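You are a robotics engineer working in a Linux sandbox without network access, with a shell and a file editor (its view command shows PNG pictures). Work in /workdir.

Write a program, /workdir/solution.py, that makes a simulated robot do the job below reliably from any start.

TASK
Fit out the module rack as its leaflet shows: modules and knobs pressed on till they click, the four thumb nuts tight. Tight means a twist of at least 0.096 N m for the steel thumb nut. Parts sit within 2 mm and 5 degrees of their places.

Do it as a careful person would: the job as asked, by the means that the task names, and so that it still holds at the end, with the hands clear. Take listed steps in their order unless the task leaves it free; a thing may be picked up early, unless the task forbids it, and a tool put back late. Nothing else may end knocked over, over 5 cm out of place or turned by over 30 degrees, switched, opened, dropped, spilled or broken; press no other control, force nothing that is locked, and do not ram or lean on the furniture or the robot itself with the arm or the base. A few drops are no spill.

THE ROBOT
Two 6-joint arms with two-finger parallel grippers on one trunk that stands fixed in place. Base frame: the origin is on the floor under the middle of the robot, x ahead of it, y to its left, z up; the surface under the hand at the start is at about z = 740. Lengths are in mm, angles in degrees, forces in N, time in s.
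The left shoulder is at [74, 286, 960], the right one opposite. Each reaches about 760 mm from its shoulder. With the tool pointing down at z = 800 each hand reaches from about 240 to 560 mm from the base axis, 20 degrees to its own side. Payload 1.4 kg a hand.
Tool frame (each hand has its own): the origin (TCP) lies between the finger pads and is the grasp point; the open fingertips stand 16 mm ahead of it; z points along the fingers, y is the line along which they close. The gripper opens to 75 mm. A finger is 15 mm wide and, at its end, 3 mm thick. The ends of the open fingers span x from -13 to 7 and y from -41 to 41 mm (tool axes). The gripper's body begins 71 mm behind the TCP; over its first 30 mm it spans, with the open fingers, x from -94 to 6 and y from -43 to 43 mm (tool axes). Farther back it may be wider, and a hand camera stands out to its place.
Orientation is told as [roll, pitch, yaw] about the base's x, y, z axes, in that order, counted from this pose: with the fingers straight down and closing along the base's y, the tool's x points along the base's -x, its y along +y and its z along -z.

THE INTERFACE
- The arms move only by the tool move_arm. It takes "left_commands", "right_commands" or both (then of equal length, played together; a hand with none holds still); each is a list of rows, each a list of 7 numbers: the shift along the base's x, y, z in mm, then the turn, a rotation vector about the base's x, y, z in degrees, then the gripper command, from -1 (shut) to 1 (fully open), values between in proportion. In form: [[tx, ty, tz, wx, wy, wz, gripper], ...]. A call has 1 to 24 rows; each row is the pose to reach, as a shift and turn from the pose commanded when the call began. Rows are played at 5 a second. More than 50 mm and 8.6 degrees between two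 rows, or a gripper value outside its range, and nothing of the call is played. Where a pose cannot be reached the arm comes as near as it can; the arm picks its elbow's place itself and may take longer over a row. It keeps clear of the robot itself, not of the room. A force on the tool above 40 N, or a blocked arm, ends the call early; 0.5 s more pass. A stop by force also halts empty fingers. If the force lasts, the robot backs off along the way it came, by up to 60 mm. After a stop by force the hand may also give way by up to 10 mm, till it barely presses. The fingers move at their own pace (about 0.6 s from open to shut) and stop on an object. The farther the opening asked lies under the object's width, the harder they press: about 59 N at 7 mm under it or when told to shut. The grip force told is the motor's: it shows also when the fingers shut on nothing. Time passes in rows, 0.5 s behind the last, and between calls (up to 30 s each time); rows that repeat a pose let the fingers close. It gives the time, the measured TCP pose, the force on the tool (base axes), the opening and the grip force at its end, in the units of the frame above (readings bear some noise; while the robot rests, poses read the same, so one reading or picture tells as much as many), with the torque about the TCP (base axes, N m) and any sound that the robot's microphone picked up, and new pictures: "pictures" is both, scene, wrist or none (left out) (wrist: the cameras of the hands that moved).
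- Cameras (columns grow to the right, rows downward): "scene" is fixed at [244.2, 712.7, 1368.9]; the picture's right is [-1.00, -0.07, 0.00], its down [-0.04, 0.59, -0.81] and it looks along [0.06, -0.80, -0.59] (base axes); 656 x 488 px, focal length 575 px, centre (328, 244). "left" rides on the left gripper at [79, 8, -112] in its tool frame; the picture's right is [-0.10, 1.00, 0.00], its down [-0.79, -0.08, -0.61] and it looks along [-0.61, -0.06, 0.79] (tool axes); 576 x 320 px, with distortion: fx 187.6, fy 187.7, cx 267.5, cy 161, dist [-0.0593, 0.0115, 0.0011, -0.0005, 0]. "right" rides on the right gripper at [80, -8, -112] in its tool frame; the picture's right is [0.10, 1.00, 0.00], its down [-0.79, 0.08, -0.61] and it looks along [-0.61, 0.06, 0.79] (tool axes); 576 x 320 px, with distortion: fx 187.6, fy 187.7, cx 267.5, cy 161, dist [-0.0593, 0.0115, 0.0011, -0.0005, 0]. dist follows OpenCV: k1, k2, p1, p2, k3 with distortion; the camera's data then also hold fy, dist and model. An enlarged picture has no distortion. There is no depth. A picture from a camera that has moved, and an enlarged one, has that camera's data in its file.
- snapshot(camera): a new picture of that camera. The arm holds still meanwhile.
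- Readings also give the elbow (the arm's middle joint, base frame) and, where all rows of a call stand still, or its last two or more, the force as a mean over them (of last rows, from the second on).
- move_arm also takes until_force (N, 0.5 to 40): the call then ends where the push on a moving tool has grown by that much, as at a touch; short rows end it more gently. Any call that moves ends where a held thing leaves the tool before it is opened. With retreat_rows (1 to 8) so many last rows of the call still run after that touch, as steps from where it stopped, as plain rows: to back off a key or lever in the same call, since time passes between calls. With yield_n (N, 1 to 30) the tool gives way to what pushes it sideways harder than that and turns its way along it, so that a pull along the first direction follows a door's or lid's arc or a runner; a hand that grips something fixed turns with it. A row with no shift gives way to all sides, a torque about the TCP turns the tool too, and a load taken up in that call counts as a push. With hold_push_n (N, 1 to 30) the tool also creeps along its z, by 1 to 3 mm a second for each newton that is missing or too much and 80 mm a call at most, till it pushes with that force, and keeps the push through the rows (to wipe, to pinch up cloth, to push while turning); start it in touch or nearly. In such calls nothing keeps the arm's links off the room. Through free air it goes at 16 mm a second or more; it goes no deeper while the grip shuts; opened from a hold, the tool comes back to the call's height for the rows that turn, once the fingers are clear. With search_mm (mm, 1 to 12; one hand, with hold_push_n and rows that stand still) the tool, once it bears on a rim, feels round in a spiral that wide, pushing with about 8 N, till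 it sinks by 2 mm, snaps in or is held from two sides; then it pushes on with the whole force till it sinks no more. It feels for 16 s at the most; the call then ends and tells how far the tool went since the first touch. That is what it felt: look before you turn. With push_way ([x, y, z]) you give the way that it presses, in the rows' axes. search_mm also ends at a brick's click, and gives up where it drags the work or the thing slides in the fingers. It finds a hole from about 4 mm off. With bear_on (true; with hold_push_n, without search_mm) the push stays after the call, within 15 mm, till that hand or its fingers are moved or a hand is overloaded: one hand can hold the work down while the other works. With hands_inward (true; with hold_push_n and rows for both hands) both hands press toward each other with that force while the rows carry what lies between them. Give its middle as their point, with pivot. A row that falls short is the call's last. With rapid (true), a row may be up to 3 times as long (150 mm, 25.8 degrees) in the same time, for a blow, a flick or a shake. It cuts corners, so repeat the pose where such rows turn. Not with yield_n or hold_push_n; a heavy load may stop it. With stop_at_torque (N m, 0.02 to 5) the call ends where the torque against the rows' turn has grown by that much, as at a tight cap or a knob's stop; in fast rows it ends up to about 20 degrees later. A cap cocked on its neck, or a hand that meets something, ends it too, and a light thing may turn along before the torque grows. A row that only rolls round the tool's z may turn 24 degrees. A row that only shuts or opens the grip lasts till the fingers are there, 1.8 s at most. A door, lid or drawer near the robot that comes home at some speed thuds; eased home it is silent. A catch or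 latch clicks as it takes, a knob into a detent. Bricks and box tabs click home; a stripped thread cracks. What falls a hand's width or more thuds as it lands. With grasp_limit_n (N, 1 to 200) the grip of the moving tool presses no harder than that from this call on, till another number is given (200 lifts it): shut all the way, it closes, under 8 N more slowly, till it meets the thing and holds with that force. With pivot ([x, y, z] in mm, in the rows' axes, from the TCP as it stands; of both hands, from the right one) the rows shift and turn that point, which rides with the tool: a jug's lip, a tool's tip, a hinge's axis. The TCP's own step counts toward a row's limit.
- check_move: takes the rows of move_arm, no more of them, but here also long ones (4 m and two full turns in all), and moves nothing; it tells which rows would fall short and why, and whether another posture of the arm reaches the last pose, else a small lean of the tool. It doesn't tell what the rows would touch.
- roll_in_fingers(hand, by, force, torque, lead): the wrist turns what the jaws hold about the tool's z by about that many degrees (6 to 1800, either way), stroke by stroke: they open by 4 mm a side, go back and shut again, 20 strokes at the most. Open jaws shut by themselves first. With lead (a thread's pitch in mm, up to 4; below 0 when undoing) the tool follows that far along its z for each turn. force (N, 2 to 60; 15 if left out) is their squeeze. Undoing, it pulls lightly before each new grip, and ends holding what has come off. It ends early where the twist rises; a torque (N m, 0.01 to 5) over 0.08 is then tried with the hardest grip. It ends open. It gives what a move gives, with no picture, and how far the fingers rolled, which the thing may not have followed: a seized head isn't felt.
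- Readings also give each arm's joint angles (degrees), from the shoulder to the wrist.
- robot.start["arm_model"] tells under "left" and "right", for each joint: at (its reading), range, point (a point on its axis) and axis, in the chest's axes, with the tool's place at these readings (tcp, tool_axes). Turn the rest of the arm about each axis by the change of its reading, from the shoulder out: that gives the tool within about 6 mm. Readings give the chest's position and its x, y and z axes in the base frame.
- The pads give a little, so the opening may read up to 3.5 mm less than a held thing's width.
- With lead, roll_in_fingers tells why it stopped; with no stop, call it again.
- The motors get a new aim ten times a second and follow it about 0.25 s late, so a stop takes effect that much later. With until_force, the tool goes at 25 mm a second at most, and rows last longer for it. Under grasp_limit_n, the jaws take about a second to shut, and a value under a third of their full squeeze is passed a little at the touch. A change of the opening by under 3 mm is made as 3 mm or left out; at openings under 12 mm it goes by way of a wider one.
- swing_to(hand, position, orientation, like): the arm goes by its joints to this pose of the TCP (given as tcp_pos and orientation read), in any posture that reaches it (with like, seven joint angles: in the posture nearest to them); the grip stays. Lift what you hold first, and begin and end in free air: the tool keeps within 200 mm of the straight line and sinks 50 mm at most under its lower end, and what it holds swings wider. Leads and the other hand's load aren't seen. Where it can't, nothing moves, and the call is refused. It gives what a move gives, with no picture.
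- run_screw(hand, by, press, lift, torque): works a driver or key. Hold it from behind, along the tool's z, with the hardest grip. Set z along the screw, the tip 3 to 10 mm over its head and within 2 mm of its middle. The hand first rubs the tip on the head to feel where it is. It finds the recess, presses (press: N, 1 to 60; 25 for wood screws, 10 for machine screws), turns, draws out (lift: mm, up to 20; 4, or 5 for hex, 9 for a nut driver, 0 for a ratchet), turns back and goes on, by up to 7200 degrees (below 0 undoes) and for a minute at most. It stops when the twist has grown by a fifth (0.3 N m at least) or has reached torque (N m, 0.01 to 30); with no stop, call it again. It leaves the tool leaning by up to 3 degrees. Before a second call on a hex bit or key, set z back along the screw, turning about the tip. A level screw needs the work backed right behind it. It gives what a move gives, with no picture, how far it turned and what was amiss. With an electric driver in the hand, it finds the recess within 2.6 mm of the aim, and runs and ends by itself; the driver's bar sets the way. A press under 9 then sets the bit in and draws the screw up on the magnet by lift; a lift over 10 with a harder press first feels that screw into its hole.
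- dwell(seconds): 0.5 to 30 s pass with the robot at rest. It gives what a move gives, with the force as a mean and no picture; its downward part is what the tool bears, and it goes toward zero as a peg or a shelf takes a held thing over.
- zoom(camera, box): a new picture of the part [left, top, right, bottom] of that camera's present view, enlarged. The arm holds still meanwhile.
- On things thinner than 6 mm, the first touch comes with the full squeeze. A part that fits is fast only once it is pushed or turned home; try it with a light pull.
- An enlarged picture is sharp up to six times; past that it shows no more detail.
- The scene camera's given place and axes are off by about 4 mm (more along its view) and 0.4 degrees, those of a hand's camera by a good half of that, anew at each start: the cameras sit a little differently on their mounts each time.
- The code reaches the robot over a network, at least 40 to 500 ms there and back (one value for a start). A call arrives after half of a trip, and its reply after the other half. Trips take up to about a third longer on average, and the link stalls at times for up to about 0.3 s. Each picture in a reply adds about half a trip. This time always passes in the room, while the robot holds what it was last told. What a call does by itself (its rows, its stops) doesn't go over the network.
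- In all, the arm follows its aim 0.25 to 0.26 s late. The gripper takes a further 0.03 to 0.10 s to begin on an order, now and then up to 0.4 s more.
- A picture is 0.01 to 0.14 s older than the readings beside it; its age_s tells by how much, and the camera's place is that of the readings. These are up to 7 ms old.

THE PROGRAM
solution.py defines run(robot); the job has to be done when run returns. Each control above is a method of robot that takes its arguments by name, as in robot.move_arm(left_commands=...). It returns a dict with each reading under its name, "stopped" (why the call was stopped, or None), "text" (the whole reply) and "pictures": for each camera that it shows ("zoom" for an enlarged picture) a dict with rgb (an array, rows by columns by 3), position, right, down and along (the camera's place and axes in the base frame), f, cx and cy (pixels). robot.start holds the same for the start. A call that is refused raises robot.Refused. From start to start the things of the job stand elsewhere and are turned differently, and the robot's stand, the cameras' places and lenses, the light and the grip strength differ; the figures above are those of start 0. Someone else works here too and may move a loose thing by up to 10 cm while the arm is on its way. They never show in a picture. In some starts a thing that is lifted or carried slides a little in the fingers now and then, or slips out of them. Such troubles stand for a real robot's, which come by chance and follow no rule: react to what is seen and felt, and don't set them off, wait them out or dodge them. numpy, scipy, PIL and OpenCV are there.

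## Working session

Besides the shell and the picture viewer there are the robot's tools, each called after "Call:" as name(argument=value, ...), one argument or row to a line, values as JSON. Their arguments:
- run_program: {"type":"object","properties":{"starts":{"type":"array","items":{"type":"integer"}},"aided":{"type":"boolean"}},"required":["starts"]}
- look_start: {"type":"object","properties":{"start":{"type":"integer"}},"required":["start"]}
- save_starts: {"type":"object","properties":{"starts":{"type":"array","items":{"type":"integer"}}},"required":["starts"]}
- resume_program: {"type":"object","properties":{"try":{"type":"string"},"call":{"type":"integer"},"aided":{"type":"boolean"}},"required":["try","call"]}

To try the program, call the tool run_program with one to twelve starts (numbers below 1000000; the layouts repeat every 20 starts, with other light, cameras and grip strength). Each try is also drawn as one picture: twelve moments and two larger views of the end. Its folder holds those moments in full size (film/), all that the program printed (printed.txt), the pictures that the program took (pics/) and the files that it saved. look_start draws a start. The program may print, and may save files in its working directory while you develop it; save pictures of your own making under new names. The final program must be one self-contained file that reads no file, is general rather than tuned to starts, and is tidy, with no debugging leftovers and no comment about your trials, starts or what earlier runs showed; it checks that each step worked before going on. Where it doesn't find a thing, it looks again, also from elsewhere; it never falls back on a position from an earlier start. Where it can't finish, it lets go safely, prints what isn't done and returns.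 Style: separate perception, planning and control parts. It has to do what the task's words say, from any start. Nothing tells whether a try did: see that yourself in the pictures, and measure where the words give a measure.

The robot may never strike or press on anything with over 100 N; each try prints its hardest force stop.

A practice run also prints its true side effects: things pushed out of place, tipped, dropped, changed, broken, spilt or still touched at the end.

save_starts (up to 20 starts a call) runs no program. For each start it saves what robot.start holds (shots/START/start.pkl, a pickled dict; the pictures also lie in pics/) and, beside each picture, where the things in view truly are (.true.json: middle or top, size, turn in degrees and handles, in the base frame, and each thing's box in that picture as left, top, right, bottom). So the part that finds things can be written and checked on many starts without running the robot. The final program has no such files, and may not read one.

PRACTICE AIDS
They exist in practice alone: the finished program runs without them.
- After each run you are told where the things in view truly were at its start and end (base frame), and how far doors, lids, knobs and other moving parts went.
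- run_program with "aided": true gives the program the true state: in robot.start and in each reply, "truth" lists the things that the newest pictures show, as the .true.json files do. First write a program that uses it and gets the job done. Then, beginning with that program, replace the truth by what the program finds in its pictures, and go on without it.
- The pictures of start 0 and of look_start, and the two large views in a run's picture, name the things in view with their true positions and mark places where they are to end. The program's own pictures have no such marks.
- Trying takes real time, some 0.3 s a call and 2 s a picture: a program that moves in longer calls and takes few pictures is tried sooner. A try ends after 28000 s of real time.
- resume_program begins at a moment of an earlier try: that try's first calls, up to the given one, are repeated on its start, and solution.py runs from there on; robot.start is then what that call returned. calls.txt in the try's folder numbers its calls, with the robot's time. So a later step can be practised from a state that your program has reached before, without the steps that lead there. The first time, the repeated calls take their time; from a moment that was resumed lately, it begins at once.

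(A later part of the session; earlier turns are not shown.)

```bash
cd /workdir && cat src/p9_job.py
```

```text
# ======================================================================================================
# Control: handling the parts
# ======================================================================================================

def closeness(thing):
    """How many times a picture of a thing between the fingers is enlarged."""
    return 4 if thing.round else 2


def squared_up(thing, grasp):
    """The pose in the tool of a thing that the pads have just centred and squared up."""
    planned, now = grasp.held[:3, :3], thing.local[:3, :3]
    swing = rotvec(turn_onto(planned[:, 2], now[:, 2]) if thing.round else now @ planned.T)[1]
    return pose(carry(thing.local, grasp.centre) * [1, 0, 1], rot(swing * EY) @ planned) @ pose(-grasp.centre)


class Handler:
    """Takes loose parts up and sets them down."""

    HOVER = 26.0

    def __init__(self, world, scout):
        self.world, self.scout = world, scout
        self.grasp, self.origin = None, None        # how the last part was taken up, and from which pose

    def pick(self, thing, grasp):
        """Takes a part up in a pinch, which squares it up between the pads."""
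        world, arm = self.world, self.reach_for(thing, grasp)
        self.close_on(arm, thing, grasp, 3.5)
        local = squared_up(thing, grasp)
        world.put(thing, local, spread((1.0, 0.4, 0.8), (0.7, 1.5, 0.7), local[:3, :3] @ grasp.centre), arm.hand)
        self.scout.look(arm, world.middle(thing), closeness(thing))
        arm.rise()
        self.check_hold(arm, thing)
        return arm

    def snatch(self, thing, grasp):
        """Brings a part to a free place in a grip that holds by friction alone."""
        arm = self.reach_for(thing, grasp)
        self.close_on(arm, thing, grasp, grasp.width / 2)
        self.world.loosen(thing, 1.5, 5)
        self.scout.track(arm, thing, self.world.middle(thing), closeness(thing))
        self.empty_hands()

    def reach_for(self, thing, grasp):
        """Brings the open fingers down round a part."""
        world, scout = self.world, self.scout
        on_thing = inverse(world.pose(thing)) @ grasp.tool

        def tool(height=0.0):
            return shifted(world.pose(thing) @ on_thing, height * EZ)

        arm = scout.use(grasp.hand)
        arm.rise()
        arm.open_to(grasp.opening)
        arm.travel(arm.above(tool()))
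        scout.confirm(arm, thing, 3 if thing.round else 2)
        arm.go(tool(self.HOVER))
        scout.confirm(arm, thing, closeness(thing))
        arm.settle(tool(self.HOVER), 2.0, 1)
        scout.album, aim = [], np.zeros(3)
        for rise in (self.HOVER, 10, 10, 10):
            arm.dip(shifted(tool(), aim), rise, 1.0)
            miss = (arm.pose - tool())[:3, 3]
            if np.linalg.norm(miss[:2]) < 2.8 and -3 < miss[2] < 1.8:
                break
            aim = np.clip(aim - 0.7 * miss, -3, 3)
        return arm

    def close_on(self, arm, thing, grasp, leeway):
        world = self.world
        self.grasp, self.origin = grasp, world.pose(thing)
        arm.work_fingers(0.0, 5)
        if abs(arm.opening - grasp.width) > leeway:
            thing.misses.append(grasp.tool[:3, :3])
            thing.sure = False
            arm.work_fingers(grasp.opening)
            raise Setback(f"the fingers did not close on the {thing} as planned")
        world.hand_over(thing, arm.hand)

    def check_hold(self, arm, thing, point=None, times=None):
        """Looks at a held thing, and at what lies round a point; it has to sit in the fingers much as planned."""
        if arm.opening < self.grasp.width / 2:
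            raise Setback(f"the {thing} has slipped out")
        self.scout.track(arm, thing, self.world.middle(thing) if point is None else point, times or closeness(thing))
        planned, now = self.grasp.held, thing.local
        turn = angle_between(planned[:3, 2], now[:3, 2]) if thing.round else np.linalg.norm(twist_to(planned, now)[3:])
        if turn > 12 * DEG or np.linalg.norm(carry(now, self.grasp.centre) - carry(planned, self.grasp.centre)) > 10:
            raise Setback(f"the {thing} has shifted in the fingers")

    def set_down(self, arm, thing, target):
        world = self.world

        def tool(height=0.0):
            return shifted(target, height * EZ) @ inverse(thing.local)

        arm.travel(arm.above(tool()))
        self.scout.track(arm, thing, (world.middle(thing) + target[:3, 3]) / 2, 2)
        arm.go(tool(16))
        self.scout.track(arm, thing, world.middle(thing), closeness(thing))
        for depth in (3.0, 6.0):
            arm.dip(tool(), 10, depth)
            if (arm.pose - tool())[2, 3] < 2.0:
                break
        arm.work_fingers(arm.opening + RELEASE[False])
        world.hand_over(thing, None)
        thing.sure, thing.misses, self.scout.refuted = False, [], []
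        arm.rise()

    def empty_hands(self):
        """Takes the hands up, and sets down at a free place what they still hold."""
        world = self.world
        for hand, arm in self.scout.arms.items():
            thing = world.held(hand)
            arm.rise()
            if thing and arm.opening < self.grasp.width / 2:
                world.forget(thing)
                self.scout.album, self.scout.refuted = [], []
            elif thing:
                self.scout.track(arm, thing, world.middle(thing), closeness(thing))
                planner, grasp = Planner(world, thing, None, hand), self.grasp._replace(held=thing.local)
                move = planner.aside([grasp]) or planner.as_taken(grasp, self.origin[:3, :3])
                self.set_down(arm, thing, move.target if move else self.origin)


class HoleOdds:
    """Where a hole may lie round the place at which it is seen, given the landings that missed it."""

    GRID = level_shifts(3.5, 0.35)[:, :2]
    CAPTURE, SCATTER = 0.7, 0.7

    def __init__(self):
        squares = (self.GRID ** 2).sum(1)
        self.odds = np.exp(-0.5 * squares / 0.7 ** 2) + 0.03 * np.exp(-0.5 * squares / 1.8 ** 2)

    def missed(self, landing):
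        self.odds *= 1 - 0.7 * np.exp(-(np.linalg.norm(self.GRID - landing, axis=1) / self.CAPTURE) ** 4)

    def best_aim(self):
        squares = ((self.GRID[:, None] - self.GRID) ** 2).sum(2)
        return self.GRID[(np.exp(-0.5 * squares / self.SCATTER ** 2) @ self.odds).argmax()]


class Mounting:
    """Puts one held part on its seat. The arm is too coarse to hit it at once, so it taps till the part sinks in."""

    RISE, DEPTH, TAPS = 6.0, 7.0, 45

    def __init__(self, handler, arm, thing, seat, target):
        self.handler, self.world, self.arm, self.thing, self.seat = handler, handler.world, arm, thing, seat
        turn = self.world.pose(seat.base)[:3, :3].T @ target[:3, :3]
        self.local = seat.local @ pose(R=rots(2, np.arctan2(turn[1, 0], turn[0, 0]) * thing.round))

    def seated(self):
        return self.world.pose(self.seat.base) @ self.local

    def tool(self, height, offset=(0.0, 0.0)):
        """The pose of the tool that holds the part so high over its seat, and so far beside it."""
        return shifted(self.seated(), (*offset, height)) @ inverse(self.thing.local)

    def gap(self):
        return (self.world.pose(self.thing) - self.seated())[:3, 3]

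    def look(self, times=None):
        mouth = self.seated()[:3, 3] + self.seat.entry * EZ
        self.handler.check_hold(self.arm, self.thing, (mouth + self.world.middle(self.thing)) / 2, times)
        if self.seat.base.doubts > 1:
            raise Setback(f"the {self.seat.base} is not where it was last seen")

    def press(self, height, *forces):
        self.arm.press(self.tool(height), self.seated()[:3, 3] + height * EZ, *forces)

    def carry_out(self):
        """Leaves the part on its seat; tells whether it clicked home."""
        arm, thing, entry = self.arm, self.thing, self.seat.entry
        arm.travel(arm.above(self.tool(entry)))
        self.look(2)
        arm.go(self.tool(entry + 14))
        self.look()
        arm.go(self.tool(entry + self.RISE))
        self.look()
        arm.clicked()
        self.tap_in()
        try:
            return thing.kind != "nut" and push_till_click(arm, self.tool(0.0), self.seated()[:3, 3], thing)
        finally:
            height = max(self.gap()[2], 0.0)
            self.world.put(thing, shifted(self.local, height * EZ), spread((0.3, 0.3, 1.5), 0.2), self.seat.base)
            arm.work_fingers(arm.opening + RELEASE[True])

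    def find_level(self):
        """The height at which a round part stands on its shaft or stud, felt by setting it down beside the hole."""
        beside = 3.5 * unit(self.arm.pose[:2, 1])
        for offset in (beside, -beside, 1.5 * beside):
            self.arm.dip(self.tool(self.seat.entry, offset), self.RISE, self.DEPTH)
            if 1.8 < np.linalg.norm(self.gap()[:2]) < 7:
                break
        self.world.felt(self.thing, self.seat.base, self.gap()[2] - self.seat.entry + 0.3)
        return self.look_again(self.gap()[2])

    def look_again(self, level):
        """Lifts the part off a level for another look; returns that level as it is then reckoned."""
        self.arm.go(self.tool(level + self.RISE))
        before = self.gap()[2]
        self.look()
        change = self.gap()[2] - before
        return level + change if abs(change) < 1.5 else level

    def tap_in(self):
        arm, thing = self.arm, self.thing
        levels = [self.find_level() if thing.round else self.seat.entry]
        hole, drift = HoleOdds(), np.zeros(2)
        for tap in range(1, self.TAPS + 1):
            aim, level = hole.best_aim(), np.median(levels[-3:])
            arm.dip(self.tool(level, aim - drift), self.RISE, self.DEPTH if thing.round else 18.0)
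            landing, height = self.gap()[:2], self.gap()[2]
            if level - height > (1.5 if thing.round else 6.0) and self.goes_on(level):
                return
            hole.missed(landing)
            drift = np.clip(drift + max(1 / (tap + 1), 0.25) * (landing - aim), -4, 4)
            if not thing.round:
                self.look_again(level)
            elif height > level + 3 or tap % 14 == 0:
                self.look_again(max(height, level))
                levels = [self.find_level()]
            elif tap % 7 == 0:
                levels = [self.look_again(level)]
            elif height > level - 1.5:
                levels.append(height)
        raise Setback(f"the {thing} does not find its seat")

    def goes_on(self, level):
        """Whether the part, having sunk a little, goes on down under a light push."""
        if self.thing.kind == "module":
            self.arm.go(self.tool(4.0), 6.0, free=False)
            self.press(4.0, 4.0)
            return self.gap()[2] < 7.5
        if self.thing.kind != "nut":
            self.press(level - self.seat.entry + 3.0, 3.0)
            return level - self.gap()[2] > 5.5
        if level - self.gap()[2] < 2.5:
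            self.press(level - 3.5, 3.0)
        if level - self.gap()[2] < 2.5:
            return False
        self.start_thread()
        return level - self.gap()[2] > 2.7

    def start_thread(self):
        """Turns a nut that has sunk on its stud, pushing lightly, as far as the hand can."""
        arm, world = self.arm, self.world
        centre, start = pose(world.pose(self.thing)[:3, 3]), self.tool(self.gap()[2], self.gap()[:2])
        tools = centre @ poses_of(0.0, rots(2, -np.arange(6, 151, 6) * DEG)) @ inverse(centre) @ start
        costs = crowded(effort(world, arm.hand, tools, 20), world, terrain_of(world), arm.hand, tools, STROKE_OPENING)
        count = np.argmin(np.append(np.isfinite(costs), False))
        arm.follow([arm.joints_at(shifted(T, -5 * EZ)) for T in tools[:count]], free=False)
        arm.press(arm.pose, centre[:3, 3], 1.0)


def push_till_click(arm, tool, point, thing):
    """Presses at a point of a part ever harder, taking the load off each time; tells whether it clicked."""
    with contextlib.suppress(Setback):          # an arm that stops has given all it can, and takes the load off itself
        for force in (14, 20, 26, 31) if thing.round else (21, 26, 31):
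            arm.press(tool, point, force, 0.0)
            if arm.clicked():
                return True
    return arm.clicked()


class Finisher:
    """Checks the parts that sit on their seats, and pushes home those that have not clicked."""

    def __init__(self, world, scout):
        self.world, self.scout = world, scout

    def height(self, arm, thing, seat, times):
        """How high a part is seen to sit over its seat."""
        world = self.world
        world.loosen(thing, (0, 0, 0.6), 0)
        if self.scout.look(arm, world.middle(thing), times)[1].get(thing, 1.0) < POOR_MATCH:
            thing.doubts += 1
        return thing.local[2, 3] - seat.local[2, 3]

    def inspect(self, arm, thing, seat, clicked):
        """Takes the hand off a part that it has pressed on, and sees whether that is home."""
        arm.go(shifted(arm.pose, 24 * EZ), 7.0)
        self.world.loosen(self.world.rack, (0.5, 0.5, 0), (0, 0, 0.2))
        height = self.height(arm, thing, seat, closeness(thing))
        thing.fitted = clicked and not thing.doubts
        if thing.doubts and not clicked:
            self.world.forget(thing)
        return height

    def push(self, thing, seat):
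        """Pushes a part home with the shut fingertips."""
        world = self.world
        top = np.array([0.0 if thing.round else HANDLE_X, 0.0, thing.shape.high[2]])
        plan = plan_push(world, thing, carry(world.pose(thing), top))
        if plan is None:
            raise Setback(f"no finger gets at the {thing}")
        arm, on_thing = self.scout.use(plan[0]), inverse(world.pose(thing)) @ plan[1]
        arm.rise()
        arm.open_to(0.0)
        arm.travel(arm.above(plan[1]))
        self.height(arm, thing, seat, 2)
        arm.settle(shifted(world.pose(thing) @ on_thing, 10 * EZ), 1.5, 3)
        arm.dip(world.pose(thing) @ on_thing, 8, 4)
        clicked = push_till_click(arm, arm.pose, carry(arm.pose, FINGERTIP_Z * EZ), thing)
        arm.open_to(LOOKING_WIDTH)
        if self.inspect(arm, thing, seat, clicked) < 1.0 and thing.found:
            thing.fitted = True


class Tightening:
    """Turns a nut that sits on its stud, stroke by stroke, till it is tight."""

    GRIP = 30.0             # N, while the nut runs freely
    TWIST = 0.18            # N m, at which the last stroke ends

    def __init__(self, finisher, nut, seat):
        self.finisher, self.world, self.nut, self.seat = finisher, finisher.world, nut, seat
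        plan = plan_strokes(self.world, nut, seat)
        if plan is None:
            raise Setback("no hand can turn the thumb nut")
        self.arm, self.on_seat = finisher.scout.use(plan[0]), inverse(self.world.pose(seat.base) @ seat.local) @ plan[1]

    def tools(self, lift=0.0):
        """The tool poses of a stroke round the nut at its present height."""
        return pose(self.world.pose(self.nut)[:3, 3] + lift * EZ, self.world.pose(self.seat.base)[:3, :3]) @ self.on_seat

    def approach(self):
        arm = self.arm
        arm.rise()
        arm.open_to(STROKE_OPENING)
        arm.travel(arm.above(self.tools()[0]))
        arm.go(self.tools(20)[0])
        self.finisher.height(arm, self.nut, self.seat, 4)
        arm.settle(self.tools(20)[0], 2.0, 1)
        arm.go(self.tools()[0], 5.0)

    def height(self):
        """Brings the open fingers round the nut, and sees how far it still has to go."""
        self.arm.settle(self.tools()[0], 3.0, 2)
        height = self.finisher.height(self.arm, self.nut, self.seat, 5)
        if self.nut.doubts > 3:
            self.world.forget(self.nut)
            raise Setback("the thumb nut is not on its stud")
        return height

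    def turn(self, push, rows, **options):
        """Shuts the fingers and turns through one stroke, in so many rows for each of its steps."""
        arm = self.arm
        aside = pose((np.clip((inverse(self.tools()[0]) @ arm.pose)[0, 3], -3, 3), 0, 0))
        path = [arm.joints_at(T @ aside) for T in self.tools(-push)]
        arm.open_to(0.0)
        arm.follow([q for a, b in zip(path, path[1:]) for q in np.linspace(a, b, rows + 1)[1:]], 5, False, **options)

    def turn_back(self):
        self.arm.open_to(STROKE_OPENING)
        self.arm.follow([self.arm.joints_at(T) for T in self.tools()[::-1]], 3, grasp_limit_n=Arm.FULL_GRIP, rapid=True)

    def run_down(self):
        """Turns the nut in quick strokes till it has come down on its panel, or sinks no more."""
        heights, window = [self.height()], 1 + 42 // (len(self.on_seat) - 1)
        while heights[-1] > 0.3 and (len(heights) <= window or heights[-1 - window] - heights[-1] > 0.5):
            self.turn(5.0 * (heights[-1] > 4), 1, grasp_limit_n=self.GRIP, rapid=True)
            self.turn_back()
            heights.append(self.height())

    def pull_tight(self):
        """Makes a slow stroke with the hardest grip; tells whether the full twist stopped it at once."""
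        arm, start = self.arm, self.arm.pose
        try:
            self.turn(0.0, 3, grasp_limit_n=Arm.FULL_GRIP, stop_at_torque=self.TWIST)
        except Setback:
            tight = "torque" in str(arm.reply["stopped"]) and abs(twist_to(start, arm.pose)[5]) < 30 * DEG
            arm.work_fingers(STROKE_OPENING)
            self.approach()
            return tight
        self.turn_back()
        return False

    def carry_out(self):
        """The nut counts as tight once it has withstood the full twist twice on end, down on its panel."""
        self.approach()
        self.run_down()
        withstood = 0
        for _ in range(7):
            withstood = withstood + 1 if self.pull_tight() else 0
            height = self.height()
            if withstood == 2:
                self.nut.fitted = height < 1.2
                return


# ======================================================================================================
# The job
# ======================================================================================================

# The leaflet's steps; each names the parts that it puts on, by kind and by the colour of their module.
STEPS = [[("module", "red"), ("module", "blue")], [("module", "yellow"), ("module", "green")],
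         *([(kind, colour) for colour in COLOURS] for kind in ("nut", "large", "small"))]


class Job:
    ROUNDS, TRIES = 2, 9

    def __init__(self, robot):
        start = robot.start
        self.world = World({hand: inverse(tool_reading(start, hand)) @ camera_pose(start["pictures"][hand]) for hand in HANDS})
        self.scout = Scout(self.world, {hand: Arm(robot, self.world, hand) for hand in HANDS})
        self.handler, self.finisher = Handler(self.world, self.scout), Finisher(self.world, self.scout)
        self.scene, self.done = start["pictures"]["scene"], set()

    def carry_out(self):
        self.scout.prepare(self.scene)
        self.scout.take_stock()
        for step in STEPS:
            for _, item in itertools.product(range(self.ROUNDS), step):
                if item not in self.done and self.fit(*item):
                    self.done.add(item)
            if not self.done.issuperset(step):
                return

    def candidates(self, kind, colour):
        world = self.world
        if kind != "nut":
            return [thing for thing in world.parts if (thing.kind, thing.colour) == (kind, colour)]
        return [nut for nut in world.nuts if nut.parent is not world.rack or abs(nut.local[1, 3] - SLOT_Y[colour]) < 10]

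    def fit(self, kind, colour):
        """Works on one part till it is home; tells whether that succeeded."""
        for _ in range(self.TRIES):
            try:
                self.handler.empty_hands()
                if self.world.rack.doubts > 1:
                    self.scout.regain_bearings()
                thing = self.scout.locate(self.candidates(kind, colour))
                self.advance(thing, seat_of(self.world, thing, colour))
                if thing.fitted:
                    return True
            except Setback as setback:
                print(f"Setback: {setback}.")
        return False

    def advance(self, thing, seat):
        """Makes the next move with a part."""
        world, handler, finisher = self.world, self.handler, self.finisher
        if thing.parent is seat.base:
            return Tightening(finisher, thing, seat).carry_out() if thing.kind == "nut" else finisher.push(thing, seat)
        move = Planner(world, thing, seat, self.scout.hand).next_move()
        if move is None:
            return self.make_room(thing, seat)
        snatch = plan_snatch(world, thing, move.grasp.cost)
        if snatch:
            handler.snatch(thing, snatch)
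        elif move.final:
            arm = handler.pick(thing, move.grasp)
            clicked = Mounting(handler, arm, thing, seat, move.target).carry_out()
            finisher.inspect(arm, thing, seat, clicked)
        else:
            handler.set_down(handler.pick(thing, move.grasp), thing, move.target)

    def make_room(self, thing, seat):
        """For a part that no hand can pinch: moves a neighbour out of its way, or else snatches the part away."""
        world, scout, handler, place = self.world, self.scout, self.handler, self.world.middle(thing)
        neighbour = plan_clearing(world, thing, seat, scout.hand)
        if neighbour:
            keep_clear = Shape().cylinder(0, 0, 110, (0, 40), "any").done(30), pose((*place[:2], TABLE_Z))
            move = Planner(world, scout.locate([neighbour]), None, scout.hand, keep_clear=[keep_clear]).aside()
            if move:
                return handler.set_down(handler.pick(neighbour, move.grasp), neighbour, move.target)
        snatch = plan_snatch(world, thing) if thing.found else None
        if snatch is None:
            scout.refuted.append(place)
            world.forget(thing)
            raise Setback(f"no hand can bring the {thing} to its place")
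        handler.snatch(thing, snatch)

    def leave(self):
        """Lets go of everything, takes the hands away and tells what is not done."""
        for action in (self.handler.empty_hands, *(arm.park for arm in self.scout.arms.values())):
            try:
                action()
            except Setback as setback:
                print(f"Setback: {setback}.")
        missing = [f"{kind} ({colour})" for step in STEPS for kind, colour in step if (kind, colour) not in self.done]
        print(f"Not done: {', '.join(missing)}." if missing else "The rack is fitted out.")


def run(robot):
    job = Job(robot)
    try:
        job.carry_out()
    except Setback as setback:
        print(f"Setback: {setback}.")
    finally:
        job.leave()
```

```bash
cd /workdir && cat tmp/lib.py | head -80; grep -n "slipped\|PICKED.*module" runs/028_start112/trace.txt runs/028_start130/trace.txt | cut -c1-160; grep -l "slipped out" runs/*/trace.txt
```

```text
import sys,glob,pickle,json,os,time
for f in sorted(glob.glob('/workdir/src/p[0-9]*.py')): exec(compile(open(f).read(),f,'exec'))
np.set_printoptions(precision=2,suppress=True,linewidth=200)
D6=np.array([1,1,1,57.3,57.3,57.3])
def readpose(r,h): return pose(r[h+'_tcp_pos'],Rotation.from_euler('xyz',r[h+'_orientation'],degrees=True).as_matrix()@TOOL_DOWN)
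def load(run):
    L=pickle.load(open(run+'/log.pkl','rb')); files=sorted(glob.glob(run+'/pics/*.png'),key=lambda f:int(os.path.basename(f).split('_')[0])); files=[f for f in files if '/000_' not in f]
    out=[]; k=0; last=L[0][2]
    for i,(name,kw,r,*rest) in enumerate(L[1:]):
        if 'left_tcp_pos' in r: last=r
        for c,p in r.get('pictures',{}).items():
            out.append(dict(cam=kw['camera'],zoom=name=='zoom',data=p,file=files[k],read=last,i=i+1)); k+=1
    return L,out
def pdata(e): return dict(e['data'],rgb=cv2.imread(e['file'])[:,:,::-1])
def draw(p,solids,wanted,sc=1,reach=3,gain=1):
    E=Edges(p,solids,wanted).search(reach); im=np.clip(p.image[:,:,::-1]*gain,0,255).astype(np.uint8); im=cv2.resize(im,None,fx=sc,fy=sc,interpolation=cv2.INTER_CUBIC)
    miss,w,_=E.compare([T for _,T in solids],1.0)
    for px,ww in zip(E.pixels,w):
        cv2.circle(im,tuple(np.round(((px+.5)*sc-.5)*16).astype(int)),16,(0,255,0) if ww>.4 else (255,0,255),-1,cv2.LINE_AA,4)
    return im
def montage(ims,cols,path='/workdir/tmp/a.png'):
    H=max(i.shape[0] for i in ims); W=max(i.shape[1] for i in ims); ims=[np.pad(i,((0,H-i.shape[0]),(0,W-i.shape[1]),(0,0))) for i in ims]
    while len(ims)%cols: ims.append(0*ims[0])
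    cv2.imwrite(path,np.vstack([np.hstack(ims[i:i+cols]) for i in range(0,len(ims),cols)]))
RACKS=[(411,-30),(461,20),(461,120),(411,70),(561,20),(511,20),(461,20),(511,20),(461,120),(511,20),(561,-30),(511,-80),(511,-30),(511,20),(511,70),(461,20),(461,-30),(461,-30),(511,70),(461,-80)]
class Replay:
    """feeds logged pictures to a fresh World"""
    def __init__(s,run):
        s.L,s.P=load(run); st=s.L[0][2]
        s.world=World({h:inverse(readpose(st,h))@camera_pose(st['pictures'][h]) for h in HANDS}); s.white={}; s.at=0
    def pictures(s):
        for e in s.P:
            h=e['cam']
            if h=='scene': continue
            for name,kw,r,_ in s.L[s.at:e['i']]:
                for k in HANDS:
                    if k+'_tcp_pos' in r:
                        q=joints_for(k,readpose(r,k))
                        if np.isfinite(q).all(): s.world.arm_moved(k,q)
            s.at=e['i']; d=pdata(e)
            if h not in s.white: s.white[h]=white_of(d['rgb'])
            s.world.arm_moved(h,joints_for(h,camera_pose(d)@inverse(s.world.mounts[h])))
            p=Picture(d,s.white[h]); op=e['read'][h+'_opening']; p.T=s.world.camera(h); p.hand=(hand_shape(op),s.world.pose(h))
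            yield e,h,op,p
runs/028_start112/trace.txt:177:[69]  PICKED red module [-1.   0.3 -0.9  0.1  1.7 -0.3] 180.20
runs/028_start112/trace.txt:196:[92]  PICKED red module [-1.3 -0.2 -1.3  0.1 -0.4 -0.1] 232.60
runs/028_start112/trace.txt:225:[117]  PICKED blue module [ 0.3 -0.3 -0.1  0.4  0.3  0.1] 273.70
runs/028_start112/trace.txt:260:[153]  PICKED yellow module [-1.   0.1 -2.   0.1  0.1  0.1] 353.90
runs/028_start112/trace.txt:279:[173]  PICKED yellow module [-0.5 -0.1 -1.3  0.1  0.1 -0.1] 391.20
runs/028_start112/trace.txt:299:[195]  PICKED yellow module [-0.3  0.2 -1.4 -0.1  0.1 -0. ] 437.30
runs/028_start112/trace.txt:324:[219]  PICKED green module [ 1.1  0.2 -1.1 -0.2 -0.2 -0.2] 483.60
runs/028_start112/trace.txt:343:[241]  PICKED green module [-0.   0.1 -1.2 -0.   0.6  0.1] 533.10
runs/028_start112/trace.txt:361:[262]  PICKED green module [ 0.2  0.4 -1.1 -0.4 -0.2 -0.1] 576.20
runs/028_start130/trace.txt:225:[104]  PICKED red module [-0.6 -0.3  1.2  0.3  0.1 -0.2] 286.10
runs/028_start130/trace.txt:251:[131]  PICKED blue module [-0.4  0.2 -0.1 -0.4 -0.3 -0. ] 342.90
runs/028_start130/trace.txt:278:[156]  PICKED blue module [-2.5  0.6  1.2 -0.4 -0.5  0.3] 389.20
runs/028_start130/trace.txt:578:[366]  PICKED blue module [ 0.1 -0.  -1.  -0.3  0.1 -0.1] 982.00
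runs/028_start130/trace.txt:597:[388]  PICKED blue module [-2.1 -0.1  1.6  0.3  0.3  0. ] 1034.30
runs/028_start130/trace.txt:616:[409]  PICKED blue module [-1.7  0.1 -0.8 -0.1 -0.2 -0.1] 1079.80
runs/028_start130/trace.txt:645:[435]  PICKED yellow module [ 0.4 -0.3  0.7  0.1 -0.  -0.3] 1127.00
runs/028_start130/trace.txt:675:[467]  PICKED green module [ 0.1  0.5 -1.1  0.1  0.   0.5] 1199.00
runs/028_start130/trace.txt:695:[490]  PICKED green module [-0.4 -0.1  3.6  0.1  1.3  0. ] 1252.30
runs/028_start130/trace.txt:713:[510]  PICKED green module [-1.2  0.1 -0.2 -0.1 -0.2 -0.1] 1295.40
runs/028_start130/trace.txt:736:[532]  PICKED green module [-0.6 -0.4  0.5  0.3 -0.3 -0.1] 1334.70
```

```bash
cd /workdir && awk -F'[][]' '$2>=266 && $2<=345' runs/028_start112/trace.txt | cut -c1-170 | head -90
```

```text
[266]     see r f350 cam [-0.4 -0.4 -0.3 -0.  -0.  -0. ] R0.68 B0.86 tn0.09 rlk0.83 rsk0.68 ysk0.57
[266]     verdict [-144.    0.   30.] 35 n1 green module a84 0.65 0.01
[266]     verdict [  28. -110.    7.] 8 n1 thumb nut a90 0.44 0.11
[266] SEARCHED 4 582.60 cpu 1.27
[268]     see r f352 cam [-0.3  0.4 -0.   0.  -0.1  0.1] R0.81 B0.81 rm0.81 bm0.83 ym0.84 tn0.27 rlk0.67 blk0.85 rsk0.43 ysk0.47
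[268]     verdict [-155.   26.   21.] 25 n1 green module a82 0.69 0.25
[268]  examined green module [-156.2   23.2   23.1] a82 0.84
[268]  PLAN green module via cost 16.4/4.9 right w8/21 yaw9 tilt30 roll-0 -> [-170. -126.   -0.] a0 yaw-96 tilt-52 roll0 cpu 0
[270]     see r f352 cam [ 0.2  0.6  0.5 -0.1  0.2  0. ] R0.73 B0.84 rm0.61 ym0.75 gm0.74 tn0.82 rlk0.82 blk0.85 ysk0.73 gsk0.78
[271]    go [ 0.  -1.  -0.2 -0.  -0.3 -0.3]
[272]     see r f356 cam [-0.   0.1  0.3  0.   0.   0. ] R0.73 B0.80 rm0.68 ym0.81 gm0.78 tn0.80 rlk0.80 blk0.85 ysk0.73 gsk0.74
[273]    dip [-0.3  0.9 -1.4  0.   0.2  0.1] F[0.2 1.5 2.3] Mz 0.03 op 21.0
[274]    fingers F[1.  0.1 1.7] Mz 0.04 op 7.6 moved [ 0.1 -0.2 -0. ]
[275]     see r f358 cam [-0.   0.1 -0.2 -0.1  0.   0. ] R0.74 B0.79 gm0.80 tn0.86 rlk0.76 blk0.84 ysk0.70 gsk0.77 held [-0.7 -0.  -0.5  0.   0.4  0.1]
[276]     ! {'stopped': 'stopped in row 9 (right hand): the held thing left the tool; the commanded pose is now the measured one'}
[276] PRINT Setback: the right arm stopped: stopped in row 9 (right hand): the held thing left the tool; the commanded pose is now the measured one.
[279]     see r f350 cam [ 1.4 -0.3  1.  -0.1  0.3  0. ] R0.81 B0.86 tn0.82 tn0.19 rlk0.76 blk0.85 rsk0.00 ysk0.69 gsk0.85
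[279]     verdict [-136.   21.   30.] 35 n1 green module a87 0.43 0.00
[279]     verdict [-207.   25.    7.] 8 n1 red small knob a0 0.33 0.02
[279]     verdict [-171.  -14.    7.] 8 n1 thumb nut a90 0.45 0.04
[279]     verdict [-126.  -37.    7.] 8 n1 thumb nut a0 0.44 0.01
[279] SEARCHED 4 605.60 cpu 1.75
[281]     see r f351 cam [-1.5 -0.3 -0.  -0.  -0.2 -0. ] R0.75 B0.85 rm0.79 bm0.80 ym0.80 tn0.81 tn0.10 rlk0.78 blk0.86 rsk0.10 ysk0.83
[281]     verdict [-126.   24.   22.] 25 n1 green module a87 0.34 0.01
[286]     see l f353 cam [ 1.1 -0.3 -0.2 -0.2  0.1 -0. ] R0.66 B0.85 rm0.77 bm0.75 ym0.77 tn0.16 rlk0.79 rsk0.13 ysk0.73
[286]     verdict [-126.   24.   22.] 25 n2 green module a87 0.35 0.02
[288]     see l f348 cam [-0.4 -0.2  0.1  0.   0.1  0.2] R0.64 B0.85 rm0.74 bm0.76 ym0.74 tn0.81 tn0.39 rlk0.76 blk0.83 rsk0.02 ysk0.70
[288]     verdict [-126.   24.   22.] 25 n3 green module a85 0.35 0.01
[288]  examined green module REFUTED [-125.6   24.    22.3]
[290]     see l f684 cam [-0.5 -0.3 -0.2 -0.   0.1 -0. ] R0.63
[290]     verdict [-108.   45.    9.] 12 n1 red large knob a90 0.15 0.04
[292]     see l f662 cam [ 0.6 -0.4  0.2 -0.   0.1  0.2] R0.83 tn0.03
[292]     verdict [-108.   45.    9.] 12 n2 red small knob a0 0.22 0.04
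[292]  examined red small knob REFUTED [-107.9   45.     9. ]
[294]     see l f350 cam [-0.   0.5  0.4 -0.   0.1 -0.1] R0.70 B0.82 rm0.84 bm0.59 tn0.73 tn0.29 rlk0.75 blk0.70 ysk0.37
[296]     see l f350 cam [-0.8 -0.4  0.2  0.1  0.1  0. ] R0.56 B0.86 tn0.68 tn0.23 rlk0.70 blk0.78 ysk0.67 gsk0.82
[298]     see l f350 cam [-0.6 -0.   0.  -0.  -0.1  0. ] R0.71 B0.85 rm0.77 bm0.81 ym0.71 tn0.30 tn0.81 glk0.80 bsk0.81
[300]     see l f350 cam [ 0.5  0.1  0.   0.1  0.1 -0. ] R0.86 B0.85 tn0.82
[302]     see l f350 cam [ 0.  -0.5  0.   0.1 -0.1 -0. ] R0.80 B0.85 ym0.88 tn0.66 glk0.85 bsk0.84
[304]     see l f350 cam [ 0.5  0.7 -0.7 -0.1 -0.2 -0.1] B0.85 blk0.84 ysk0.73 gsk0.61
[304]     verdict [-25. 327.  -3.] 8 n2 thumb nut a52 0.40 0.05
[304]     verdict [-189.  333.   -3.] 8 n1 thumb nut a91 0.49 0.07
[304]     verdict [-92. 325.  -3.] 8 n1 thumb nut a90 0.42 0.01
[304]     verdict [-164.  330.   -3.] 8 n1 thumb nut a90 0.41 0.07
[304]     verdict [-53. 326.  -3.] 8 n1 thumb nut a131 0.44 0.01
[304]     verdict [ 14. 325.  -3.] 8 n2 thumb nut a46 0.46 0.03
[304]     verdict [-95. 353.  -3.] 8 n1 thumb nut a90 0.48 0.00
[304]     verdict [-168. -165.    7.] 8 n3 thumb nut a180 0.20 0.00
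[304]     verdict [-122. -143.    7.] 8 n3 thumb nut a90 0.20 0.00
[304]     verdict [ 35. 342.  -3.] 8 n2 thumb nut a90 0.30 0.00
[304]     verdict [ 95. 319.   7.] 8 n1 thumb nut a145 0.35 0.06
[304]     verdict [-21. 350.  -3.] 8 n2 thumb nut a90 0.31 0.03
[304]     verdict [ 13. 345.  -3.] 8 n2 thumb nut a90 0.32 0.01
[304]     verdict [-95. -26.   7.] 8 n3 green large knob a1 0.31 0.00
[304]     verdict [-121.  -32.    7.] 8 n3 green small knob a90 0.23 0.01
[304]     verdict [-161.   54.    7.] 8 n3 green small knob a90 0.29 0.00
[304]     verdict [-164.  -13.    7.] 8 n3 green small knob a90 0.26 0.00
[304]     verdict [-156.   44.    7.] 8 n3 green small knob a90 0.30 0.00
[304]     verdict [-125.  -21.    7.] 8 n3 green large knob a90 0.17 0.02
[304]     verdict [-134.  -72.    7.] 8 n3 thumb nut a89 0.24 0.03
[304]     verdict [-134. -120.    7.] 8 n3 thumb nut a91 0.23 0.02
[304]     verdict [-193. -174.    6.] 8 n3 thumb nut a90 0.18 0.00
[304]     verdict [-89.  98.   7.] 8 n3 green large knob a90 0.19 0.01
[304]     verdict [-163.   -4.    7.] 8 n3 green small knob a90 0.30 0.04
[304]     verdict [-162.   56.    7.] 8 n3 green small knob a90 0.30 0.03
[304]     verdict [-93. -61.   7.] 8 n3 green large knob a90 0.19 0.00
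[304]     verdict [-209.   24.    7.] 8 n2 thumb nut a91 0.60 0.05
[304]     verdict [-165.  119.    7.] 8 n2 thumb nut a90 0.41 0.03
[304]     verdict [-116.   83.    7.] 8 n3 green small knob a90 0.20 0.04
[304]     verdict [-162.   41.    7.] 8 n3 green small knob a90 0.28 0.01
[304]     verdict [-161.   -3.    7.] 8 n3 green large knob a90 0.29 0.02
[304]     verdict [-153.  -38.    7.] 8 n3 green small knob a90 0.26 0.01
[304]     verdict [-88.  78.   7.] 8 n3 green large knob a90 0.34 0.03
[304]     verdict [-91.  35.   7.] 8 n3 green large knob a90 0.22 0.01
[304]     verdict [-85.   3.   7.] 8 n3 green small knob a90 0.34 0.00
[304]     verdict [-121.  -55.    7.] 8 n3 green small knob a90 0.14 0.02
[304]     verdict [-208.   23.    7.] 8 n2 thumb nut a91 0.61 0.03
[304] SEARCHED 4 669.50 cpu 18.75
[307]     see r f350 cam [0.2 0.3 0.6 0.  0.  0.1] R0.82 B0.86 bsk0.81
[309]     see r f350 cam [ 0.9 -0.5  0.9  0.2  0.   0.2] R0.66 B0.83 bm0.77 ym0.84 tn0.75 tn0.83 ylk0.12
[309]     verdict [-122.  -25.   30.] 35 n1 green module a86 0.24 0.00
[311]     see r f351 cam [-0.8  0.5  0.4 -0.2  0.2  0.1] R0.70 B0.86 rm0.81 bm0.79 ym0.75 tn0.83 tn0.19 tn0.81 rlk0.84 glk0.85 bsk0.77
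[311]     verdict [-140.   29.   30.] 40 n1 green module a88 0.45 0.05
[311]     verdict [100. -31.   7.] 8 n1 yellow large knob a0 0.66 0.17
[311]     verdict [-144.  -33.    7.] 8 n2 green large knob a89 0.45 0.04
[311]     verdict [  24. -140.    7.] 8 n3 thumb nut a90 0.17 0.01
[311]     verdict [  89. -203.    7.] 8 n3 thumb nut a180 0.24 0.06
[311]     verdict [  58. -256.    7.] 8 n3 thumb nut a90 0.15 0.00
[311]     verdict [-25. 327.  -3.] 8 n2 thumb nut a52 0.40 0.05
[311]     verdict [-189.  333.   -3.] 8 n1 thumb nut a91 0.49 0.07
```

```bash
cd /workdir && for f in $(grep -l "left the tool" runs/*/trace.txt); do echo == $f; grep -B6 "! .*left the tool" $f | grep -v "verdict" | cut -c1-150 | grep "fingers\|PICKED\|PLAN\|left the\|go \|dip "; done 2>&1 | head -70
```

```text
== runs/024_start109/trace.txt
[141]    go [ 0.3  1.3  1.2  0.1 -0.4  0.2]
[143]    go [-0.7 -1.4 -3.  -0.1  0.6 -0.1]
[144]    dip [-0.5 -1.  -0.6  0.1  0.2 -0.1] F[ 0.  -0.4  1.7] Mz 0.04 op 38.4
[145]    fingers F[1.4 0.  2.3] Mz 0.0 op 25.4 moved [ 0.2  0.2 -0. ]
[147]     ! {'stopped': 'stopped in row 8 (right hand): the held thing left the tool; the commanded pose is now the measured one'}
== runs/024_start119/trace.txt
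[191]    go [ 0.3  0.9  0.8  0.1 -0.4 -0. ]
[193]    go [-1.5  0.3  1.2  0.1  0.5 -0.1]
[194]    dip [ 1.5 -1.1  0.2 -0.1 -0.3  0.2] F[0.3 0.7 1.8] Mz -0.04 op 20.6
[195]    fingers F[ 4.  -0.9  3. ] Mz -0.06 op 7.6 moved [ 0.3 -0.4 -0.6]
[197]     ! {'stopped': 'stopped in row 8 (right hand): the held thing left the tool; the commanded pose is now the measured one'}
[249]    go [ 2.  -0.2  3.2  0.1 -0.4 -0.2]
[251]    dip [ 0.6 -0.7  0.9 -0.2 -0.5 -0. ] F[-1.1  0.3  1.2] Mz -0.05 op 20.6
[252]    fingers F[-4.   0.3  1.7] Mz -0.02 op 7.6 moved [ 0.  -0.3 -0.8]
[254]     ! {'stopped': 'stopped in row 8 (right hand): the held thing left the tool; the commanded pose is now the measured one'}
== runs/028_start112/trace.txt
[258]    dip [ 0.5  0.2  0.1  0.1 -0.  -0.3] F[0.3 0.7 2. ] Mz 0.02 op 38.5
[259]    fingers F[-0.1  0.2  2.7] Mz 0.0 op 25.6 moved [ 0.1 -0.2 -0.1]
[262]  PICKED green module [ 0.2  0.4 -1.1 -0.4 -0.2 -0.1] 576.20
[263]     ! {'stopped': 'stopped in row 6 (right hand): the held thing left the tool; the commanded pose is now the measured one'}
[271]    go [ 0.  -1.  -0.2 -0.  -0.3 -0.3]
[273]    dip [-0.3  0.9 -1.4  0.   0.2  0.1] F[0.2 1.5 2.3] Mz 0.03 op 21.0
[274]    fingers F[1.  0.1 1.7] Mz 0.04 op 7.6 moved [ 0.1 -0.2 -0. ]
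[276]     ! {'stopped': 'stopped in row 9 (right hand): the held thing left the tool; the commanded pose is now the measured one'}
== runs/028_start130/trace.txt
[151]    go [ 0.9 -0.3 -0.3  0.  -0.   0. ]
[152]    dip [-1.4 -0.3 -0.3  0.1  0.3 -0.1] F[ 0.3 -0.2  1.3] Mz -0.03 op 38.4
[153]    fingers F[3.  0.9 3.6] Mz 0.0 op 25.3 moved [ 0.1 -0.2 -0.7]
[156]  PICKED blue module [-2.5  0.6  1.2 -0.4 -0.5  0.3] 389.20
[158]     ! {'stopped': 'stopped in row 9 (left hand): the held thing left the tool; the commanded pose is now the measured one', 'heard': 'thud'}
[345]    go [-2.9 -0.  -5.2 -0.   0.6  0.3]
[347]    go [-0.6  1.1 -0.4  0.1  0.4  0.1]
[348]    dip [ 0.1  1.1 -0.3  0.  -0.2 -0.1] F[-0.2  0.2  1.3] Mz 0.04 op 21.1
[349]    fingers F[0.3 0.5 2. ] Mz -0.02 op 7.7 moved [-0.  -0.5 -0.2]
[351]     ! {'stopped': 'stopped in row 10 (left hand): the held thing left the tool; the commanded pose is now the measured one'}
```

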